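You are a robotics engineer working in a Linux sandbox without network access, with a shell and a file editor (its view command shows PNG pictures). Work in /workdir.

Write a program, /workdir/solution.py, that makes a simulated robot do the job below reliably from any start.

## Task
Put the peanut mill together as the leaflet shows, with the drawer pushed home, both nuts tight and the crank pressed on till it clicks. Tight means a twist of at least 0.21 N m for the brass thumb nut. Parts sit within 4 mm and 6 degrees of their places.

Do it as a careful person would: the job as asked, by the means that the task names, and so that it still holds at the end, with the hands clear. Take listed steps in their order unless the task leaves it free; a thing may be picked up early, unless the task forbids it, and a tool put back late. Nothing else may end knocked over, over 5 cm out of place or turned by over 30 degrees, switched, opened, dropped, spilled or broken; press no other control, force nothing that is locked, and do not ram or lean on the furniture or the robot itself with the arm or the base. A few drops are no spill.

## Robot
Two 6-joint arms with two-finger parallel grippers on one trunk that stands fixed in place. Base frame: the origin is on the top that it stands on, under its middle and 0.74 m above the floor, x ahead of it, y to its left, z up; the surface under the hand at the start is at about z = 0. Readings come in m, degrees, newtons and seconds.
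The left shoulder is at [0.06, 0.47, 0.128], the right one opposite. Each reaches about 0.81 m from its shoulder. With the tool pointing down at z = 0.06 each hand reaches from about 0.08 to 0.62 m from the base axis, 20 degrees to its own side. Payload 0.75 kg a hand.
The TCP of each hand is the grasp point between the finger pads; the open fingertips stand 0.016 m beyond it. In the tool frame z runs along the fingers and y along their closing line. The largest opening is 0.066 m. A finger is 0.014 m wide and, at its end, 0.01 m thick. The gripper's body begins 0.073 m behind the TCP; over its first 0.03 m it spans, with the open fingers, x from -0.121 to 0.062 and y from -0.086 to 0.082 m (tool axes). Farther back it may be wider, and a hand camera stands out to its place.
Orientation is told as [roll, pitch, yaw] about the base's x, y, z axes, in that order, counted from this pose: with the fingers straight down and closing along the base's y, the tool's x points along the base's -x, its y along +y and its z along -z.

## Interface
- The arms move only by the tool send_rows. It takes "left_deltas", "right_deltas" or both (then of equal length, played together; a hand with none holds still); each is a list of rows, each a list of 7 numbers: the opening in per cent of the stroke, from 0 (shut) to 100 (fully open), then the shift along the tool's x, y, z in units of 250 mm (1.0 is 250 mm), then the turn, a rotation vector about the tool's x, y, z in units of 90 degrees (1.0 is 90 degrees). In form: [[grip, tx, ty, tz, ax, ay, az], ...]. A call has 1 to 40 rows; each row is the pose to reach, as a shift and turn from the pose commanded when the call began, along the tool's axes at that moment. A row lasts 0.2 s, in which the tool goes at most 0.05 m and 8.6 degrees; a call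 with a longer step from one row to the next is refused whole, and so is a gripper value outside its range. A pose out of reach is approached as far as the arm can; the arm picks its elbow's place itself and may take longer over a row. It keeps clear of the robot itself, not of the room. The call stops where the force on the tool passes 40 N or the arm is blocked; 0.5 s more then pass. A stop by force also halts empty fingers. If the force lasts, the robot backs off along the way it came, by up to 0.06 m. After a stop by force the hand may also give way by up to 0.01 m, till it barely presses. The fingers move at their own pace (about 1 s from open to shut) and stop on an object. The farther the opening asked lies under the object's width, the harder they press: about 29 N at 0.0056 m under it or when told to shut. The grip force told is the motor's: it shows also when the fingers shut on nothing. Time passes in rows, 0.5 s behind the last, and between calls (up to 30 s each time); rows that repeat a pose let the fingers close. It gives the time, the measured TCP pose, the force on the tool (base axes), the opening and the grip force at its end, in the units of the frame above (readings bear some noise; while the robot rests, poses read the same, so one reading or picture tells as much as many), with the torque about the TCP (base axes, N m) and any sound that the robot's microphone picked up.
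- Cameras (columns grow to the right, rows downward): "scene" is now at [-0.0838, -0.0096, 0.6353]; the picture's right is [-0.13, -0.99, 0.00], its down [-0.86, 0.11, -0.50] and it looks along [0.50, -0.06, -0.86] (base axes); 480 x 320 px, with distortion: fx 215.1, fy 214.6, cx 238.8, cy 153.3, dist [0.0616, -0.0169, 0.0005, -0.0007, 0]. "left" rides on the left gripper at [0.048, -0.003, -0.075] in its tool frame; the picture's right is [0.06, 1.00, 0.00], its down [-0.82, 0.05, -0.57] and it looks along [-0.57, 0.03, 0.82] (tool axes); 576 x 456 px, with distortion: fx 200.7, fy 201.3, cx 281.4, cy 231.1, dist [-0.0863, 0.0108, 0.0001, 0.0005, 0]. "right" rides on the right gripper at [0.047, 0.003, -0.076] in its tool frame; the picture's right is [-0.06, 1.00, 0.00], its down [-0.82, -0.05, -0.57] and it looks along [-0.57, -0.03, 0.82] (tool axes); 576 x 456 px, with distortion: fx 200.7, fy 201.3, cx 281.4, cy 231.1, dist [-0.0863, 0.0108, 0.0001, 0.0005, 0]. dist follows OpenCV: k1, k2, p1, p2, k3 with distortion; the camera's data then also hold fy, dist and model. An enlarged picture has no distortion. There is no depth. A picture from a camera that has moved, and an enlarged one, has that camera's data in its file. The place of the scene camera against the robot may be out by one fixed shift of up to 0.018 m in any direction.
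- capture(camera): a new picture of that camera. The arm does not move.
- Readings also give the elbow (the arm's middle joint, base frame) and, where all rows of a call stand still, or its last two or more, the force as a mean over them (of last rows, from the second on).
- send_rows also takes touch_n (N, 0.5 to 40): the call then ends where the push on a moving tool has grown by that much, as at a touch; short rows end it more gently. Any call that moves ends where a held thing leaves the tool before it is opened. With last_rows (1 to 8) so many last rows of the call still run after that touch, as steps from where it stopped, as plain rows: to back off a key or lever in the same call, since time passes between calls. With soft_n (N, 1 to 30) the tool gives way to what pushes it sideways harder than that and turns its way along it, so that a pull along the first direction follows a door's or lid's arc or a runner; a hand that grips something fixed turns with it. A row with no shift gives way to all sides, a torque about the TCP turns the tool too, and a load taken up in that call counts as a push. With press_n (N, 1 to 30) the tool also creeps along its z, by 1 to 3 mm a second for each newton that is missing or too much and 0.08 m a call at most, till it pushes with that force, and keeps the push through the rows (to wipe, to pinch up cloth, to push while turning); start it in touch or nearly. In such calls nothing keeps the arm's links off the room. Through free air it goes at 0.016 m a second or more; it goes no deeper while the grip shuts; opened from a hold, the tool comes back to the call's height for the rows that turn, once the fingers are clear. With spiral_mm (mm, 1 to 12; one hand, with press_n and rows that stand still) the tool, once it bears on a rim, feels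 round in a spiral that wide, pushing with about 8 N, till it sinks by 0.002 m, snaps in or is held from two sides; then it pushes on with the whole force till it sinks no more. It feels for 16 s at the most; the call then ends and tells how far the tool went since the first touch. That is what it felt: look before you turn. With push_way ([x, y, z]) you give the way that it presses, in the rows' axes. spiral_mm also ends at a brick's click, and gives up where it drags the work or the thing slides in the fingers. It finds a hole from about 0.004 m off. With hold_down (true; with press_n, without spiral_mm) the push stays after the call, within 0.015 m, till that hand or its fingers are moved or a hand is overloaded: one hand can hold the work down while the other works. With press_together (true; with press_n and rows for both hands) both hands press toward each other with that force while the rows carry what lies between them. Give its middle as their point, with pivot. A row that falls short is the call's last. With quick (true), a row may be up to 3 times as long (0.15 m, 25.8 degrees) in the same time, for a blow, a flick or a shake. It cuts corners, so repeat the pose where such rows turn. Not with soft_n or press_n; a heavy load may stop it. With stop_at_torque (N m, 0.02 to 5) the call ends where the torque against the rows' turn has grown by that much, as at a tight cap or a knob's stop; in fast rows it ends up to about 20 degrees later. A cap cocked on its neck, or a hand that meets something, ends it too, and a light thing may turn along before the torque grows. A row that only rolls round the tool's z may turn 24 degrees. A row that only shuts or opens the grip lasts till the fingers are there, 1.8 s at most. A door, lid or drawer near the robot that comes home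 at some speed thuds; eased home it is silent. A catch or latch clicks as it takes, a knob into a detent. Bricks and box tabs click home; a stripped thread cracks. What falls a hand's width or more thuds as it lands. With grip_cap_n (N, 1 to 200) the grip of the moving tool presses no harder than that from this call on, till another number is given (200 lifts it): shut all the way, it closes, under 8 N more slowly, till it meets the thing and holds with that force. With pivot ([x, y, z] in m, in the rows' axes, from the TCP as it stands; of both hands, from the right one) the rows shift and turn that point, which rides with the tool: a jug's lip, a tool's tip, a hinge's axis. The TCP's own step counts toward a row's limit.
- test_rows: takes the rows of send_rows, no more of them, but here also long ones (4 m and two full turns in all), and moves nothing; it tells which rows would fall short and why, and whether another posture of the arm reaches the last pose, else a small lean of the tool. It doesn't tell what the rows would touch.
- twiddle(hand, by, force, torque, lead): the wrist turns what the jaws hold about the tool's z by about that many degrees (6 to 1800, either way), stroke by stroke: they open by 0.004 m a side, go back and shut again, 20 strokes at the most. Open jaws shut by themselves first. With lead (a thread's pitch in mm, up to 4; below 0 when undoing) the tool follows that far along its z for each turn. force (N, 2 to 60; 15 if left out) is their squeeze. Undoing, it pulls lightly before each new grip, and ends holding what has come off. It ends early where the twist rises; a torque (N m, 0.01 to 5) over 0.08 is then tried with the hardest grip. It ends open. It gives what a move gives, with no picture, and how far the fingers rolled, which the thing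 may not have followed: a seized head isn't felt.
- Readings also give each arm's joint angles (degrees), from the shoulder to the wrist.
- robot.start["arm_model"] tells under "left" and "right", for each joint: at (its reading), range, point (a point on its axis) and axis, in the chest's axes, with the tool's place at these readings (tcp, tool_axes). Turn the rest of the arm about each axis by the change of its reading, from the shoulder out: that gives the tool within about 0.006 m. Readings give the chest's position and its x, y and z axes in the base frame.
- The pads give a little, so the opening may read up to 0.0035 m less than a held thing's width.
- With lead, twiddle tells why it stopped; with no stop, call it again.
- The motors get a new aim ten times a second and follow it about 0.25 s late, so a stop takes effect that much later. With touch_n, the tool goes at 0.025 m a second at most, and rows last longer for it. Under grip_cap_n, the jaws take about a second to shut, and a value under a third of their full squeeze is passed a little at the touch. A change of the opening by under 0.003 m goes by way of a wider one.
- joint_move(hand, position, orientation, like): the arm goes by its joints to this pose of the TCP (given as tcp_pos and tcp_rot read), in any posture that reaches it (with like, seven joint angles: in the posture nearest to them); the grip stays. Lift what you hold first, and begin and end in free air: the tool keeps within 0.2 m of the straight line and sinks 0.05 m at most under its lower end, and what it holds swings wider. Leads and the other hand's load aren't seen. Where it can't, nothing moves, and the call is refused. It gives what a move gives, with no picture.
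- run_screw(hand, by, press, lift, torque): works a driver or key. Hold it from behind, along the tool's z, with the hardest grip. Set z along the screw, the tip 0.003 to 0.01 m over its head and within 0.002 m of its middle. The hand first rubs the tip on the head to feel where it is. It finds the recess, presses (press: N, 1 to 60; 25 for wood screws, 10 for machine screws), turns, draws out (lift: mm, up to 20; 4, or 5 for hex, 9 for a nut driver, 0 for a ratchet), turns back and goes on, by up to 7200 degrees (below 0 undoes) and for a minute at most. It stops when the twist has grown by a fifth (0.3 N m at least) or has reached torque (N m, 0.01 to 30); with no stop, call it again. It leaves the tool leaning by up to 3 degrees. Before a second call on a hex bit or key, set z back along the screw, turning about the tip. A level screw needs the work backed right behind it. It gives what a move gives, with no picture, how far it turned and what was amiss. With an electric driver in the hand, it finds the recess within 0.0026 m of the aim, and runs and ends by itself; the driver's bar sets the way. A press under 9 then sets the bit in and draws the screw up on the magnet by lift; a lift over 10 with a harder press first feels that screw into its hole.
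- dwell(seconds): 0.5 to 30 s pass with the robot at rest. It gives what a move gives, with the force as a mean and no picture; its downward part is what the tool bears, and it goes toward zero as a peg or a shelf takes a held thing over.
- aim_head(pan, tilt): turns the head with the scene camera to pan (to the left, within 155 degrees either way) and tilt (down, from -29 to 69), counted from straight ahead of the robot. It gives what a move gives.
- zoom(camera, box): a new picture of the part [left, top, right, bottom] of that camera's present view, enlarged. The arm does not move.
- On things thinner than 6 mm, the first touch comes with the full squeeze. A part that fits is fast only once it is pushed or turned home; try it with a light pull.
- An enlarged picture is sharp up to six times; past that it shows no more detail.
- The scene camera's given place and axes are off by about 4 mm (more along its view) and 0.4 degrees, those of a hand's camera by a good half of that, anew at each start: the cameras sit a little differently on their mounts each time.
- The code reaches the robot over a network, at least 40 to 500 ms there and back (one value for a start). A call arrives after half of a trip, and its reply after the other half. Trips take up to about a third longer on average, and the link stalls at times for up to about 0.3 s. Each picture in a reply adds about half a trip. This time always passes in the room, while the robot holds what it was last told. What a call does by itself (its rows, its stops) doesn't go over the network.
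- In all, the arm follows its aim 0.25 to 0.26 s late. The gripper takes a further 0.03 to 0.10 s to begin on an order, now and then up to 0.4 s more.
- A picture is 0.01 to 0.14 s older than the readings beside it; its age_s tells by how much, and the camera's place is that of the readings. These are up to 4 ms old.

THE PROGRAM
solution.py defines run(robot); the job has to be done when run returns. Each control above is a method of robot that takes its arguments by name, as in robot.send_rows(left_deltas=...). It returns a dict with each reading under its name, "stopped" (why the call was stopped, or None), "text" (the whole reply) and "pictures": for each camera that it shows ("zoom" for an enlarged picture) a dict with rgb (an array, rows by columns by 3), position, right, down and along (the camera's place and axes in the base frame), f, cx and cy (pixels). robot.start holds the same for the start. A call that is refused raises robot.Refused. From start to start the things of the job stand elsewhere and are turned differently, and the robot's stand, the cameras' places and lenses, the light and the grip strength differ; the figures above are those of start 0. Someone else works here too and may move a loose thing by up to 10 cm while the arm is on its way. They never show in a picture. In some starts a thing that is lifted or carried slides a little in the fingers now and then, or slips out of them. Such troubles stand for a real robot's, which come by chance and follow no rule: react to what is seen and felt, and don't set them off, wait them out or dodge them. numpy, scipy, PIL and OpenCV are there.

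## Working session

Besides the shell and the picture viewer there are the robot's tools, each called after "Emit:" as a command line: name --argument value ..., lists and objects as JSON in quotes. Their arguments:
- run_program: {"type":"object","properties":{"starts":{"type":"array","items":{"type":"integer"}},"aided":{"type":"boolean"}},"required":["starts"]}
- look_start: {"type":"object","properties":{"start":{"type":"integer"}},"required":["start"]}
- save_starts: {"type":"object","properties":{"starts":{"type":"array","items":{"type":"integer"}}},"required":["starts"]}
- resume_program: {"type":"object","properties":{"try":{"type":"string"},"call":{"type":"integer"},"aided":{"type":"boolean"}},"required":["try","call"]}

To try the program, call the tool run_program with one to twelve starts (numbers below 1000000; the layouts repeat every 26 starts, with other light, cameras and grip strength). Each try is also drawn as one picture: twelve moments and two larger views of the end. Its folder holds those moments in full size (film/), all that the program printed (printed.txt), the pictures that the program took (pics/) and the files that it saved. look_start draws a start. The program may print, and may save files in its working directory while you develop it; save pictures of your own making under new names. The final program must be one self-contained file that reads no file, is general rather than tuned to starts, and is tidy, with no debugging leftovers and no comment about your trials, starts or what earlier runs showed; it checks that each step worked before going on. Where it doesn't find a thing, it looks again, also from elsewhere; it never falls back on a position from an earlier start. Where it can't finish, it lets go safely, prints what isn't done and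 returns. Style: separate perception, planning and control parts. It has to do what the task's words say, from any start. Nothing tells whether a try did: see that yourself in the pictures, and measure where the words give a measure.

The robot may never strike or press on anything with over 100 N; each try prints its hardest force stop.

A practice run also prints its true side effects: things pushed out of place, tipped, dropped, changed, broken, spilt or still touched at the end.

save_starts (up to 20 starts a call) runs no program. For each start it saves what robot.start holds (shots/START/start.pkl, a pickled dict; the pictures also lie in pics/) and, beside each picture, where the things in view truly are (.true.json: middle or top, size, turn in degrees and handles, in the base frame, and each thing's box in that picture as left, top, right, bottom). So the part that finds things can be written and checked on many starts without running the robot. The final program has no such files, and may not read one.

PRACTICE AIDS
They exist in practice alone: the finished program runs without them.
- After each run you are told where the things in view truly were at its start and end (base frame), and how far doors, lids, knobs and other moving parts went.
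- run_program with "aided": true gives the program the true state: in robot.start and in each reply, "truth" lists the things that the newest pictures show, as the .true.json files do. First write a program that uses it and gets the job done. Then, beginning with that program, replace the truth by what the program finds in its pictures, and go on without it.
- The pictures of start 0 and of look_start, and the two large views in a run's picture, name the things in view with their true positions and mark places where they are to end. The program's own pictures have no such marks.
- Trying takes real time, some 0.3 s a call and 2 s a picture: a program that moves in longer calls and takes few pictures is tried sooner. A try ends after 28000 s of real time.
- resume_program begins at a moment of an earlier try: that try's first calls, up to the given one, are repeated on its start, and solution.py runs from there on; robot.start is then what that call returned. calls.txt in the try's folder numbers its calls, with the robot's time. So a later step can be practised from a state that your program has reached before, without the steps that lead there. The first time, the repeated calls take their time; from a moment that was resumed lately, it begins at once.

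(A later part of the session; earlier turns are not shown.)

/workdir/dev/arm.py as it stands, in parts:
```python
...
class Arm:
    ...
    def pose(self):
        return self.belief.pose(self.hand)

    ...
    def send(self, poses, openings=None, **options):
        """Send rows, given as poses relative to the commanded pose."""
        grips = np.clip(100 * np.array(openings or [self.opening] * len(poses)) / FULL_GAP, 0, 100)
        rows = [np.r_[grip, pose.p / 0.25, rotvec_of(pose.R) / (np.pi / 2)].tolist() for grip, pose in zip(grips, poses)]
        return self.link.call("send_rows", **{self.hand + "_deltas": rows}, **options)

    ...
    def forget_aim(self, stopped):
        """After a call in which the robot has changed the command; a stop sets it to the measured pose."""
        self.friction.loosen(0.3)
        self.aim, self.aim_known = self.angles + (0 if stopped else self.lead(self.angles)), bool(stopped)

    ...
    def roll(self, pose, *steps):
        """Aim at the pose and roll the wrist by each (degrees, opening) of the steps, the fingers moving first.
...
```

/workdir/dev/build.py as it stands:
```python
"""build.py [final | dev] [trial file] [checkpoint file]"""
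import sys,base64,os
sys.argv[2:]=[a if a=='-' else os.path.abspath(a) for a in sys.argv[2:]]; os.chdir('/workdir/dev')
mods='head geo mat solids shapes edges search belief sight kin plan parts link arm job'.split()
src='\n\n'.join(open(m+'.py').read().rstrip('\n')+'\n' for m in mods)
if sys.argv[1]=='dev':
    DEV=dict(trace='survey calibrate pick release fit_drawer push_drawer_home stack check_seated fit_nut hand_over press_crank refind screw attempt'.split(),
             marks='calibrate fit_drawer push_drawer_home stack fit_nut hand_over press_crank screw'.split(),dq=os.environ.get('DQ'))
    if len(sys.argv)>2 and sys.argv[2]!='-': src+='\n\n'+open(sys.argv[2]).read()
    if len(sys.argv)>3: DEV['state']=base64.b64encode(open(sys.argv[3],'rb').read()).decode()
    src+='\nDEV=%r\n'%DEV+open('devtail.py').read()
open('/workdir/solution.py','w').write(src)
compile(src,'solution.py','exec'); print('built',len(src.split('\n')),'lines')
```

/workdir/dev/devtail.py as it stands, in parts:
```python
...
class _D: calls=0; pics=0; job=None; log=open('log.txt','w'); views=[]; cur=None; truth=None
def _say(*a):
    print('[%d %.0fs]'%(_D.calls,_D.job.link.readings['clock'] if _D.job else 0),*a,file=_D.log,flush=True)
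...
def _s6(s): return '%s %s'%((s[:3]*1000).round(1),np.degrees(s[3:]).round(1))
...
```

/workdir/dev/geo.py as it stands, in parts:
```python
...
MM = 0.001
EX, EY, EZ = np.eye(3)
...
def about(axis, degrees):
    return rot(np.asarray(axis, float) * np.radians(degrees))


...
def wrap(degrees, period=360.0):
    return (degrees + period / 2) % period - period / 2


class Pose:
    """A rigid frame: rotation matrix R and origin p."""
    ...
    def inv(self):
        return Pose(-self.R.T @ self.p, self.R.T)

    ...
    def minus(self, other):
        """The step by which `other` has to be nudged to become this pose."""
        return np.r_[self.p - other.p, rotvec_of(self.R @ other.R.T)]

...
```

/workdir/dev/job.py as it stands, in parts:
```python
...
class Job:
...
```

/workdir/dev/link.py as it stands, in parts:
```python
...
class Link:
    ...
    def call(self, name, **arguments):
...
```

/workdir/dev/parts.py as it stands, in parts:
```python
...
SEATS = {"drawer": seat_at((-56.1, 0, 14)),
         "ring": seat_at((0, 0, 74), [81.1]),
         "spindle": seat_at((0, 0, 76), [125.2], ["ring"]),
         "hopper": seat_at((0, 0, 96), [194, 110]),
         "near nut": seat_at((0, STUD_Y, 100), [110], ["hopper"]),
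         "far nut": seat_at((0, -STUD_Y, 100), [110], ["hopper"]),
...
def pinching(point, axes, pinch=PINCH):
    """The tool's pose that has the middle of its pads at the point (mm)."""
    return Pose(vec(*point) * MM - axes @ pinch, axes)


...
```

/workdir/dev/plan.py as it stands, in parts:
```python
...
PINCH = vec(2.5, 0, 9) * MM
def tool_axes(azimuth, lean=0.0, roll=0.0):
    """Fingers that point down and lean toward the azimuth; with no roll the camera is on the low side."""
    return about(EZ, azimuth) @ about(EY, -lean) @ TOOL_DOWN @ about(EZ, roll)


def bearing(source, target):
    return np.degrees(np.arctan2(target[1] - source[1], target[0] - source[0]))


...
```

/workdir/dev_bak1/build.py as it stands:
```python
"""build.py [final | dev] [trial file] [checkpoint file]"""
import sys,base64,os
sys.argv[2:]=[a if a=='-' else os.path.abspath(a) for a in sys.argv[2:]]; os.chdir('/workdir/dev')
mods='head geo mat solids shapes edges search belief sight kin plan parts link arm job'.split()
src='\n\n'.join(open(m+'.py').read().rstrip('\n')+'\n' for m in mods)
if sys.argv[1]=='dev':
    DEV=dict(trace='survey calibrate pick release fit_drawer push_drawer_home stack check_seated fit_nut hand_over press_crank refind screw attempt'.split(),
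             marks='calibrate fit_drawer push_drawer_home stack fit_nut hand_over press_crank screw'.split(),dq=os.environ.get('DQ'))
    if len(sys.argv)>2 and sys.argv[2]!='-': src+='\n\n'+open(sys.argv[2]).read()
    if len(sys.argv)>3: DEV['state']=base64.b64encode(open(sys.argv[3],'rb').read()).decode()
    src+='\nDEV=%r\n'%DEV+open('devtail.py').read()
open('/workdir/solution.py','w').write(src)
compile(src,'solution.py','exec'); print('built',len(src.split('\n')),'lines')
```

```bash
cd /workdir; ./lg 019 106 999 170 | grep -v "0.095, 0.313" | sed "s/'name': 'brass thumb nut', //; s/roll l//; s/pinch//"
```

```text
[125 351s]  [90] lag 0.6 twist 0.09  [0.4 82.9 122.3] [0.3 -0.3 -134.3] F [-2 4 -2] gap 26.2 30.7 2.0s
[126 355s]  [-90, 90] lag 0.5 twist 0.09  [0.5 83.1 122.2] [0 0 -134.2] F [0 1 -2] gap 26.7 11.5 4.0s
[127 359s]  [-90, 90] lag 0.4 twist 0.04  [0.2 82.8 122.2] [0.1 0.1 -134.4] F [0 -1 0] gap 26.7 12.1 4.1s
[128 363s]  [-90, 90] lag 0.3 twist 0.12  [-0.6 81.9 122.2] [-0.3 -0.1 -134.4] F [-1 0 -0] gap 26.7 12.3 4.0s
[129 367s]  [-90, 90] lag 0.7 twist 0.10  [-0.9 81.6 121.7] [-0.1 -0.2 -134.2] F [-1 -2 0] gap 26.7 11.8 4.2s
[130 371s]  [-90, 90] lag 0.8 twist 0.12  [-0.4 82.2 121.4] [0 0 -134] F [-1 0 1] gap 26.7 11.8 4.2s
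[131 375s]  [-90, 90] lag 0.6 twist 0.08  [-0.4 82.2 121.3] [0 0 -134.2] F [0 0 0] gap 26.7 11.8 3.9s
[132 380s]  [-90, 90] lag 0.4 twist 0.12  [-0.4 82.2 121] [-0.1 0 -134.4] F [0 -1 -0] gap 26.7 11.9 4.2s
[133 384s]  [-90, 90] lag 0.7 twist 0.13  [-0.5 82.2 120.6] [-0.2 -0.1 -134] F [-1 1 1] gap 26.7 15.0 4.1s
[134 384s] truth {'centre': [0.227, 0.142, 0.115], 'yaw': 166.0, 'tilt': 0, 'foot_top_z': [0.106, 0.124]}
[135 388s]  [-90, 90] lag 0.6 twist 0.08  [-0.2 82.6 120.3] [0.1 -0.1 -134.2] F [0 -1 -1] gap 26.8 12.1 4.3s
[136 392s]  [-90, 90] lag 0.5 twist 0.13  [-0.6 82.3 119.8] [-0.2 -0.1 -134.2] F [0 -1 4] gap 26.7 11.7 4.2s
[137 396s]  [-90, 90] lag 0.9 twist 0.13  [-0.1 82.6 119.3] [0 0 -133.9] F [0 0 -1] gap 26.7 12.0 4.1s
[138 400s]  [-90, 90] lag 0.2 twist 0.09  [-0.4 82.1 119.1] [-0.2 -0.1 -134.5] F [-1 -2 2] gap 26.7 14.3 4.2s
[139 405s]  [-90, 90] lag 0.6 twist 0.07  [0.4 83 118.3] [0.2 0 -134.2] F [0 0 0] gap 26.7 11.2 4.6s
[140 410s]  [-90, 90] lag 0.9 twist 0.11  [0.2 82.8 118.1] [0.2 0 -133.9] F [-1 -1 1] gap 26.7 11.6 4.6s
[141 414s]  [-90, 90] lag 0.7 twist 0.10  [0.2 82.8 117.9] [0.2 0 -134.1] F [1 0 1] gap 26.7 14.3 4.1s
[142 418s]  [-90, 90] lag 0.8 twist 0.09  [0.2 83 117.7] [0.2 0.2 -134.1] F [-2 2 -0] gap 26.7 13.5 4.2s
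[143 418s] truth {'centre': [0.227, 0.142, 0.112], 'yaw': 167.0, 'tilt': 0, 'foot_top_z': [0.103, 0.121]}
[144 422s]  [-90, 90] lag 0.8 twist 0.09  [-0.5 82.2 117.2] [-0.2 0.1 -133.9] F [-2 3 -0] gap 26.7 11.9 4.2s
[145 426s]  [-90, 90] lag 0.7 twist 0.11  [-0.3 82.5 117] [0 0.1 -134] F [-2 2 0] gap 26.9 11.2 4.2s
[146 430s]  [-90, 90] lag 0.2 twist 0.08  [-0.4 82.1 116.2] [-0.1 0 -134.5] F [-1 0 0] gap 26.8 11.6 4.2s
[147 435s]  [-90, 90] lag 0.1 twist 0.10  [-0.2 82.2 115.8] [0 0.1 -134.7] F [0 0 3] gap 26.8 11.8 4.4s
[148 439s]  [-90, 90] lag 0.4 twist 0.08  [0 82.6 115.9] [0.1 0.1 -134.4] F [-1 -1 3] gap 26.8 12.0 4.1s
[149 443s]  [-90, 90] lag 0.5 twist 0.11  [-0.2 82.2 115.8] [-0.1 0 -134.2] F [0 -1 3] gap 26.8 11.2 4.2s
[150 447s]  [-90, 90] lag 0.4 twist 0.16  [-0.1 82.1 115.3] [-0.1 0 -134.3] F [-2 1 0] gap 26.8 12.6 4.2s
[151 452s]  [-90, 90] lag 0.9 twist 0.28  [-0.3 82 115.3] [-0.1 0.1 -133.8] F [-2 2 1] gap 27.1 16.2 4.1s
[152 452s] truth {'centre': [0.227, 0.142, 0.11], 'yaw': -128.0, 'tilt': 0, 'foot_top_z': [0.101, 0.119]}
[153 456s]  [-90, 90] lag 0.9 twist 0.31  [-1.1 81.4 114.9] [-0.3 0 -133.8] F [-2 1 -1] gap 27.1 14.7 4.1s
[154 460s]  [-90, 90] lag 0.7 twist 0.20  [-1.1 81.4 114.5] [-0.2 0.1 -134.1] F [-2 0 0] gap 27.1 14.5 4.0s
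[155 464s]  [-90, 90] lag 1.1 twist 0.27  [-0.7 81.5 114.2] [0.1 0.1 -133.8] F [-2 1 1] gap 27.3 14.5 3.9s
[156 468s]  [-90, 90] lag 1.0 twist 0.30  [-0.7 81.6 114.1] [-0.1 0.1 -133.8] F [-2 1 0] gap 26.8 14.0 4.2s
[157 472s]  [-90, 90] lag 0.8 twist 0.28  [-0.3 82 114.3] [0.1 0.2 -134] F [-1 -1 -0] gap 26.7 15.6 4.4s
[158 476s]  [-90, 90] lag 0.8 twist 0.30  [-0.4 81.8 114.5] [0.1 0.2 -134] F [-1 0 1] gap 26.8 14.2 4.2s
[159 480s]  [-90, 90] lag 1.0 twist 0.32  [-0.6 81.6 114.4] [-0.2 0.1 -133.7] F [-2 2 -0] gap 26.7 13.3 4.1s
[160 485s]  [-90, 90] lag 1.0 twist 0.30  [-0.3 81.9 114.4] [-0.1 0.1 -133.7] F [0 -2 0] gap 26.7 14.0 4.2s
[161 485s] truth {'centre': [0.227, 0.142, 0.11], 'yaw': -132.0, 'tilt': 0, 'foot_top_z': [0.101, 0.119]}
[162 485s] truth {'centre': [0.227, 0.142, 0.11], 'yaw': -132.0, 'tilt': 0, 'foot_top_z': [0.101, 0.119]}
[162 485s] === checkpoint 162 snug offsets [0.6 0.4 -0.3 -2.1 -0.7 -4.4] [0.3 0.5 -0.4 -1 -0.2 -1.8]
[163 488s]  [-80, 1] lag 0.8 twist 0.20  [0.2 81.9 114.6] [0 0 -55] F [-2 1 0] gap 26.9 30.9 3.6s
[164 490s]  [1] lag 1.1 twist 0.32  [0.2 81.9 114.6] [0 -0.1 -55.7] F [-2 1 0] gap 26.9 30.8 1.3s
[165 491s]  [1] lag 1.4 twist 0.31  [0.2 81.9 114.6] [0 -0.1 -56.4] F [-2 -1 0] gap 26.9 31.6 1.4s
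[166 492s]  [1] lag 1.1 twist 0.26  [0.2 81.8 114.6] [0.1 -0.1 -57.7] F [-1 0 0] gap 26.9 31.0 1.4s
[167 494s]  [1] lag 1.2 twist 0.29  [0.2 81.9 114.6] [0.1 -0.1 -58.6] F [-2 0 -0] gap 26.9 30.9 1.3s
[168 495s]  [1] lag 1.1 twist 0.30  [0.2 81.8 114.6] [0.1 -0.1 -59.8] F [-2 0 -0] gap 26.9 31.2 1.4s
[169 496s]  [1] lag 1.2 twist 0.27  [0.1 81.8 114.7] [0.1 -0.1 -60.7] F [-1 0 0] gap 26.9 30.6 1.3s
[170 498s]  [1] lag 0.8 twist 0.22  [0 82 114.7] [0.1 0 -62] F [-2 2 -0] gap 26.9 30.9 1.4s
[171 499s]  [1] lag 0.7 twist 0.19  [0.1 81.8 114.7] [0.2 0.1 -63.1] F [-1 -1 2] gap 26.8 30.8 1.4s
[172 499s] truth {'centre': [0.227, 0.142, 0.11], 'yaw': -133.0, 'tilt': 0, 'foot_top_z': [0.101, 0.119]}
[173 500s]  [3] lag 0.7 twist 0.15  [0.4 81.3 114.6] [-0.1 -0.1 -66] F [-1 0 -0] gap 26.7 30.9 1.4s
[174 502s]  [3] lag 1.2 twist 0.25  [0.4 81.3 114.7] [-0.1 -0.1 -68.6] F [0 0 0] gap 26.7 30.9 1.4s
[175 503s]  [3] lag 1.5 twist 0.37  [0.4 81.2 114.7] [0 -0.1 -71.3] F [0 0 0] gap 26.7 30.9 1.4s
[176 505s]  [3] lag 1.5 twist 0.46  [0.3 81.4 114.7] [0 0 -74.2] F [-1 -3 -0] gap 26.7 31.1 1.3s
[177 506s]  [3] lag 1.4 twist 0.48  [0.2 81.4 114.7] [0 -0.1 -77.4] F [-1 -2 -1] gap 26.5 31.1 1.4s
[178 507s]  [3] lag 1.2 twist 0.43  [0.2 81.4 114.7] [-0.1 -0.1 -80.5] F [0 -4 0] gap 26.9 31.2 1.4s
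[179 509s]  [3] lag 1.5 twist 0.37  [0.1 81.4 114.7] [-0.1 -0.1 -83.3] F [0 -3 -1] gap 27.0 31.2 1.3s
[180 510s]  [3] lag 1.3 twist 0.38  [0 81.8 114.8] [0 0 -86.5] F [1 -2 -0] gap 27.2 31.8 1.4s
[181 510s] truth {'centre': [0.227, 0.142, 0.11], 'yaw': -135.0, 'tilt': 0, 'foot_top_z': [0.101, 0.119]}
[182 512s]  [40] lag 1.0 twist 0.20  [0.6 83.1 114.6] [0.2 0.4 -126.7] F [0 -1 -0] gap 26.9 30.8 1.7s
[183 512s] truth {'centre': [0.227, 0.142, 0.11], 'yaw': -135.0, 'tilt': 0, 'foot_top_z': [0.101, 0.119]}
[183 512s] === checkpoint 183 end offsets [0.6 0.4 -0.3 -2.1 -0.7 -4.4] [0.3 0.5 -0.4 -1 -0.2 -1.8]
[183 512s] real time 288
```

```bash
cd /workdir; cat > /tmp/tr.py <<'EOF'
def trial(robot):
    job=Job(robot); hand='left'; name='near nut'; arm=job.arms[hand]; seat=SEATS[name]
    firm=24.5*MM; loose=35*MM; h=100.3
    def tool(h): return job.belief.pose('body')*pinching((0,82,h+15),tool_axes(-135),PINCH*EZ)
    def tr():
        job.link.call('capture',camera='scene'); _say('   nut',[(t['yaw'],t['foot_top_z'][0]) for t in _D.truth if 'thumb' in t['name'] and t['centre'][2]>.05])
    def mean():
        r=arm.send([Pose()]*6); _say('   mean twist %.3f'%(-np.array(r['left_wrist_torque'])@arm.pose.R[:,2]))
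    tr()
    arm.roll(tool(h),(-20,loose)); mean(); arm.roll(tool(h),(20,loose)); mean()
    for k in range(4):
        arm.roll(tool(h),(-90,loose),(90,0.0)); mean(); tr()
    for k in range(4):
        arm.roll(tool(h),(-90,0.0)); mean(); tr(); arm.roll(tool(h),(90,loose))
        if abs(np.array(job.link.readings['left_wrist_torque'])[2])>9: break
        if k==0: break
    arm.roll(tool(h),(-90,loose),(2,0.0)); mean(); tr()
    for k in range(9):
        arm.roll(tool(h),(10,0.0)); mean(); tr()
EOF
DQ= python3 dev/build.py dev /tmp/tr.py runs/019_start1/ck162.bin
```

```text
built 1692 lines
```

Emit:
resume_program --try "019_start1" --call 162 --aided true

```text
start 1: the program ran to its end; ended at 554 s after 51 calls; force stops 0; side effects: ml nut1 is still touched; picture: runs/020_start1/film.png
truly, at the start (base frame, m): peanut mill body middle [0.236, 0.06, 0.063], turned -77.0 degrees; mill drawer middle [0.214, 0.291, 0.027], turned -85.0 degrees; grinding ring middle [0.067, -0.158, 0.015], turned -98.0 degrees; grinding spindle middle [0.144, -0.32, 0.063], turned -98.0 degrees; mill hopper middle [0.255, -0.244, 0.032], turned -98.0 degrees; hopper cover middle [0.16, -0.201, 0.017], turned -98.0 degrees; brass thumb nut middle [0.095, 0.313, 0.013], turned -85.0 degrees; brass thumb nut middle [0.1, 0.249, 0.013], turned -85.0 degrees; mill crank middle [0.06, -0.275, 0.031], turned -98.0 degrees; peanut mill leaflet middle [0.453, 0.084, 0.133], turned -90.0 degrees; mill parts tray middle [0.155, -0.241, 0.017], turned -98.0 degrees; large pastry sheet middle [0.444, -0.42, 0.016]; drawer tray middle [0.182, 0.288, 0.007], turned -85.0 degrees; blue pastry board middle [0.48, -0.42, 0.008], turned -90.0 degrees
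truly, at the end (base frame, m): peanut mill body middle [0.236, 0.06, 0.063], turned -77.0 degrees; mill drawer middle [0.224, 0.055, 0.037], turned -77.0 degrees; grinding ring middle [0.245, 0.061, 0.085], turned -27.0 degrees; grinding spindle middle [0.246, 0.062, 0.135], turned -177.0 degrees; mill hopper middle [0.247, 0.061, 0.124], turned 103.0 degrees; hopper cover middle [0.16, -0.201, 0.017], turned -98.0 degrees; brass thumb nut middle [0.095, 0.313, 0.013], turned -85.0 degrees; brass thumb nut middle [0.227, 0.142, 0.11], turned -137.0 degrees; mill crank middle [0.06, -0.275, 0.031], turned -98.0 degrees; drawer tray middle [0.182, 0.288, 0.007], turned -85.0 degrees; peanut mill leaflet middle [0.453, 0.084, 0.133], turned -90.0 degrees; large pastry sheet middle [0.444, -0.42, 0.016]; mill parts tray middle [0.155, -0.241, 0.017], turned -98.0 degrees; blue pastry board middle [0.48, -0.42, 0.008], turned -90.0 degrees; finished pastry roll middle [0.465, 0.44, 0.014], turned -87.0 degrees; small brown tray middle [0.495, 0.44, 0.011], turned -90.0 degrees
```

```bash
cd /workdir; ./lg 020 106 999 170 | sed "s/roll l//; s/pinch.*F/F/; s/^\[[0-9]* [0-9]*s\]//" | tr '\n' ' ' | sed 's/  \[/\n[/g'
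```

```text
 nut [(-131.0, 0.101)] 
[-20] lag -0.1 twist -0.06 F [1 -1 -0] gap 34.9 0.0 1.7s  mean twist -0.060 
[20] lag 0.8 twist 0.13 F [-1 1 -1] gap 34.8 0.1 1.3s  mean twist 0.110 
[-90, 90] lag 1.4 twist 0.44 F [-1 1 0] gap 26.4 30.5 3.8s  mean twist 0.280  nut [(-134.0, 0.101)] 
[-90, 90] lag 1.1 twist 0.40 F [-2 0 0] gap 26.4 31.0 4.1s  mean twist 0.290  nut [(-135.0, 0.101)] 
[-90, 90] lag 1.2 twist 0.36 F [-2 -1 2] gap 26.4 30.5 4.3s  mean twist 0.281  nut [(-135.0, 0.101)] 
[-90, 90] lag 1.2 twist 0.38 F [-2 0 -0] gap 26.4 31.3 4.2s  mean twist 0.300  nut [(-136.0, 0.101)] 
[-90] lag -0.3 twist -0.26 F [-2 2 -1] gap 26.6 31.0 2.0s  mean twist -0.130  nut [(-135.0, 0.101)] 
[90] lag 0.6 twist 0.04 F [0 -1 0] gap 35.7 0.1 2.2s 
[-90, 2] lag 1.4 twist 0.37 F [0 1 -0] gap 26.5 30.9 3.2s  mean twist 0.310  nut [(-135.0, 0.101)] 
[10] lag 1.1 twist 0.38 F [-1 -1 -0] gap 26.9 30.9 1.4s  mean twist 0.280  nut [(-136.0, 0.101)] 
[10] lag 1.0 twist 0.27 F [-1 -1 -0] gap 26.6 31.1 1.4s  mean twist 0.210  nut [(-136.0, 0.101)] 
[10] lag 1.5 twist 0.44 F [0 -1 -0] gap 26.7 31.1 1.4s  mean twist 0.310  nut [(-136.0, 0.101)] 
[10] lag 1.2 twist 0.39 F [0 -3 1] gap 26.8 31.0 1.5s  mean twist 0.261  nut [(-136.0, 0.101)] 
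[10] lag 0.9 twist 0.23 F [1 -1 0] gap 26.7 30.8 1.5s  mean twist 0.180  nut [(-137.0, 0.101)] 
[10] lag 1.3 twist 0.39 F [0 -1 0] gap 26.6 31.3 1.5s  mean twist 0.260  nut [(-137.0, 0.101)] 
[10] lag 1.2 twist 0.39 F [-1 -2 1] gap 27.2 31.1 1.5s  mean twist 0.290  nut [(-137.0, 0.101)] 
[10] lag 0.9 twist 0.24 F [0 -3 1] gap 27.2 31.5 1.4s  mean twist 0.210  nut [(-137.0, 0.101)] 
[10] lag 1.4 twist 0.35 F [1 -3 0] gap 26.3 31.0 1.4s  mean twist 0.210  nut [(-137.0, 0.101)]  === checkpoint 213 end offsets [0.6 0.4 -0.3 -2.1 -0.7 -4.4] [0.3 0.5 -0.4 -1 -0.2 -1.8]  real time 131 
```

```bash
cd /workdir; cat > /tmp/tr.py <<'EOF'
def trial(robot):
    job=Job(robot); hand='left'; name='near nut'; arm=job.arms[hand]; seat=SEATS[name]
    firm=24.5*MM; loose=35*MM; h=100.3
    def tool(h): return job.belief.pose('body')*pinching((0,82,h+15),tool_axes(-90),PINCH*EZ)
    def tr():
        job.link.call('capture',camera='scene'); _say('   nut',[(t['yaw'],t['foot_top_z'][0]) for t in _D.truth if 'thumb' in t['name'] and t['centre'][2]>.05])
    def back():
        az=bearing((job.belief.pose('body').inv()*arm.pose).R[:,0],(0,0)); arm.roll(tool(h),(wrap(az+50),loose),(0.1,0.0))
    tr()
    for tq,step in ((0.22,4),(0.27,4),(0.32,4),(0.38,4),(0.32,12),(0.38,12),(0.45,12),(0.55,12)):
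        back(); P=arm.pose
        r=arm.send([Pose(R=about(EZ,a)) for a in np.arange(0,61,step)],stop_at_torque=tq); arm.forget_aim(r['stopped'])
        _say('   tq',tq,step,'turned',_s6(arm.pose.minus(P)),r['left_wrist_torque']); tr()
    for tq in (0.3,0.5):
        back(); P=arm.pose
        r=job.link.call('twiddle',hand=hand,by=30,force=15,torque=tq,lead=1.25); arm.forget_aim(False); _say('   turned',_s6(arm.pose.minus(P))); tr()
EOF
DQ= python3 dev/build.py dev /tmp/tr.py runs/019_start1/ck162.bin
```

```text
built 1689 lines
```

Emit:
resume_program --try "019_start1" --call 162 --aided true

```text
start 1: the program ran to its end; ended at 545 s after 31 calls; force stops 0; side effects: none; picture: runs/021_start1/film.png
truly, at the start (base frame, m): peanut mill body middle [0.236, 0.06, 0.063], turned -77.0 degrees; mill drawer middle [0.214, 0.291, 0.027], turned -85.0 degrees; grinding ring middle [0.067, -0.158, 0.015], turned -98.0 degrees; grinding spindle middle [0.144, -0.32, 0.063], turned -98.0 degrees; mill hopper middle [0.255, -0.244, 0.032], turned -98.0 degrees; hopper cover middle [0.16, -0.201, 0.017], turned -98.0 degrees; brass thumb nut middle [0.095, 0.313, 0.013], turned -85.0 degrees; brass thumb nut middle [0.1, 0.249, 0.013], turned -85.0 degrees; mill crank middle [0.06, -0.275, 0.031], turned -98.0 degrees; peanut mill leaflet middle [0.453, 0.084, 0.133], turned -90.0 degrees; mill parts tray middle [0.155, -0.241, 0.017], turned -98.0 degrees; large pastry sheet middle [0.444, -0.42, 0.016]; drawer tray middle [0.182, 0.288, 0.007], turned -85.0 degrees; blue pastry board middle [0.48, -0.42, 0.008], turned -90.0 degrees
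truly, at the end (base frame, m): peanut mill body middle [0.236, 0.06, 0.063], turned -77.0 degrees; mill drawer middle [0.224, 0.055, 0.037], turned -77.0 degrees; grinding ring middle [0.245, 0.061, 0.085], turned -27.0 degrees; grinding spindle middle [0.246, 0.062, 0.135], turned -177.0 degrees; mill hopper middle [0.247, 0.061, 0.124], turned 103.0 degrees; hopper cover middle [0.16, -0.201, 0.017], turned -98.0 degrees; brass thumb nut middle [0.095, 0.313, 0.013], turned -85.0 degrees; brass thumb nut middle [0.227, 0.142, 0.11], turned -134.0 degrees; mill crank middle [0.06, -0.275, 0.031], turned -98.0 degrees; drawer tray middle [0.182, 0.288, 0.007], turned -85.0 degrees; peanut mill leaflet middle [0.453, 0.084, 0.133], turned -90.0 degrees; large pastry sheet middle [0.444, -0.42, 0.016]; mill parts tray middle [0.155, -0.241, 0.017], turned -98.0 degrees; blue pastry board middle [0.48, -0.42, 0.008], turned -90.0 degrees; finished pastry roll middle [0.465, 0.44, 0.014], turned -87.0 degrees; small brown tray middle [0.495, 0.44, 0.011], turned -90.0 degrees
```

```bash
cd /workdir; ./lg 021 106 999 370 | grep -v "roll l"
```

```text
[163 484s] nut [(-131.0, 0.101)]
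[165 489s] send_rows {'stop_at_torque': 0.22} stopped in row 4 (left hand): the torque grew by the amount asked; the commanded pose is now the measured one 
[165 489s] tq 0.22 4 turned [0.4 -0.4 0] [-0.1 -0.1 -2.4] [-0.06, -0.04, -0.35]
[166 489s] nut [(-131.0, 0.101)]
[168 494s] send_rows {'stop_at_torque': 0.27} stopped in row 9 (left hand): the torque grew by the amount asked; the commanded pose is now the measured one 
[168 494s] tq 0.27 4 turned [0 0 0.1] [-0.2 0 -21.9] [0.01, -0.01, -0.36]
[169 494s] nut [(-132.0, 0.101)]
[171 500s] send_rows {'stop_at_torque': 0.32} stopped in row 9 (left hand): the torque grew by the amount asked; the commanded pose is now the measured one 
[171 500s] tq 0.32 4 turned [-0.2 -0.1 -0] [-0.2 -0.1 -24] [-0.04, -0.11, -0.24]
[172 500s] nut [(-132.0, 0.101)]
[174 506s] send_rows {'stop_at_torque': 0.38} stopped in row 9 (left hand): the torque grew by the amount asked; the commanded pose is now the measured one 
[174 506s] tq 0.38 4 turned [-0.2 -0.2 0] [-0.1 -0.2 -23.8] [-0.05, -0.1, -0.2]
[175 506s] nut [(-133.0, 0.101)]
[177 511s] send_rows {'stop_at_torque': 0.32} stopped in row 4 (left hand): the torque grew by the amount asked; the commanded pose is now the measured one 
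[177 511s] tq 0.32 12 turned [0.8 -0.1 -0.1] [-0.2 0.1 -24.1] [-0.01, 0.05, -0.21]
[178 511s] nut [(-133.0, 0.101)]
[180 515s] send_rows {'stop_at_torque': 0.38} stopped in row 4 (left hand): the torque grew by the amount asked; the commanded pose is now the measured one 
[180 515s] tq 0.38 12 turned [0.3 0.2 0] [-0.1 0.1 -26.6] [-0.06, -0.02, -0.23]
[181 515s] nut [(-133.0, 0.101)]
[183 521s] tq 0.45 12 turned [0.5 0.1 0.2] [-0.1 0.1 -58.7] [0.0, 0.01, 0.43]
[184 521s] nut [(-133.0, 0.101)]
[186 527s] tq 0.55 12 turned [0 -0.5 -0] [-0.1 -0.1 -58.8] [0.08, 0.01, 0.38]
[187 527s] nut [(-134.0, 0.101)]
[189 536s] twiddle {'hand': 'left', 'by': 30, 'force': 15, 'torque': 0.3, 'lead': 1.25} fingers rolled: 30.0 / strokes: 1 
[189 536s] turned [-0.1 -0.8 -0] [-0.2 0.2 -29.5]
[190 536s] nut [(-134.0, 0.101)]
[192 545s] twiddle {'hand': 'left', 'by': 30, 'force': 15, 'torque': 0.5, 'lead': 1.25} fingers rolled: 30.0 / strokes: 1 
[192 545s] turned [-1.4 0.3 0.1] [0.2 0.2 -29.5]
[193 545s] nut [(-134.0, 0.101)]
[193 545s] === checkpoint 193 end offsets [0.6 0.4 -0.3 -2.1 -0.7 -4.4] [0.3 0.5 -0.4 -1 -0.2 -1.8]
[193 545s] real time 95
```

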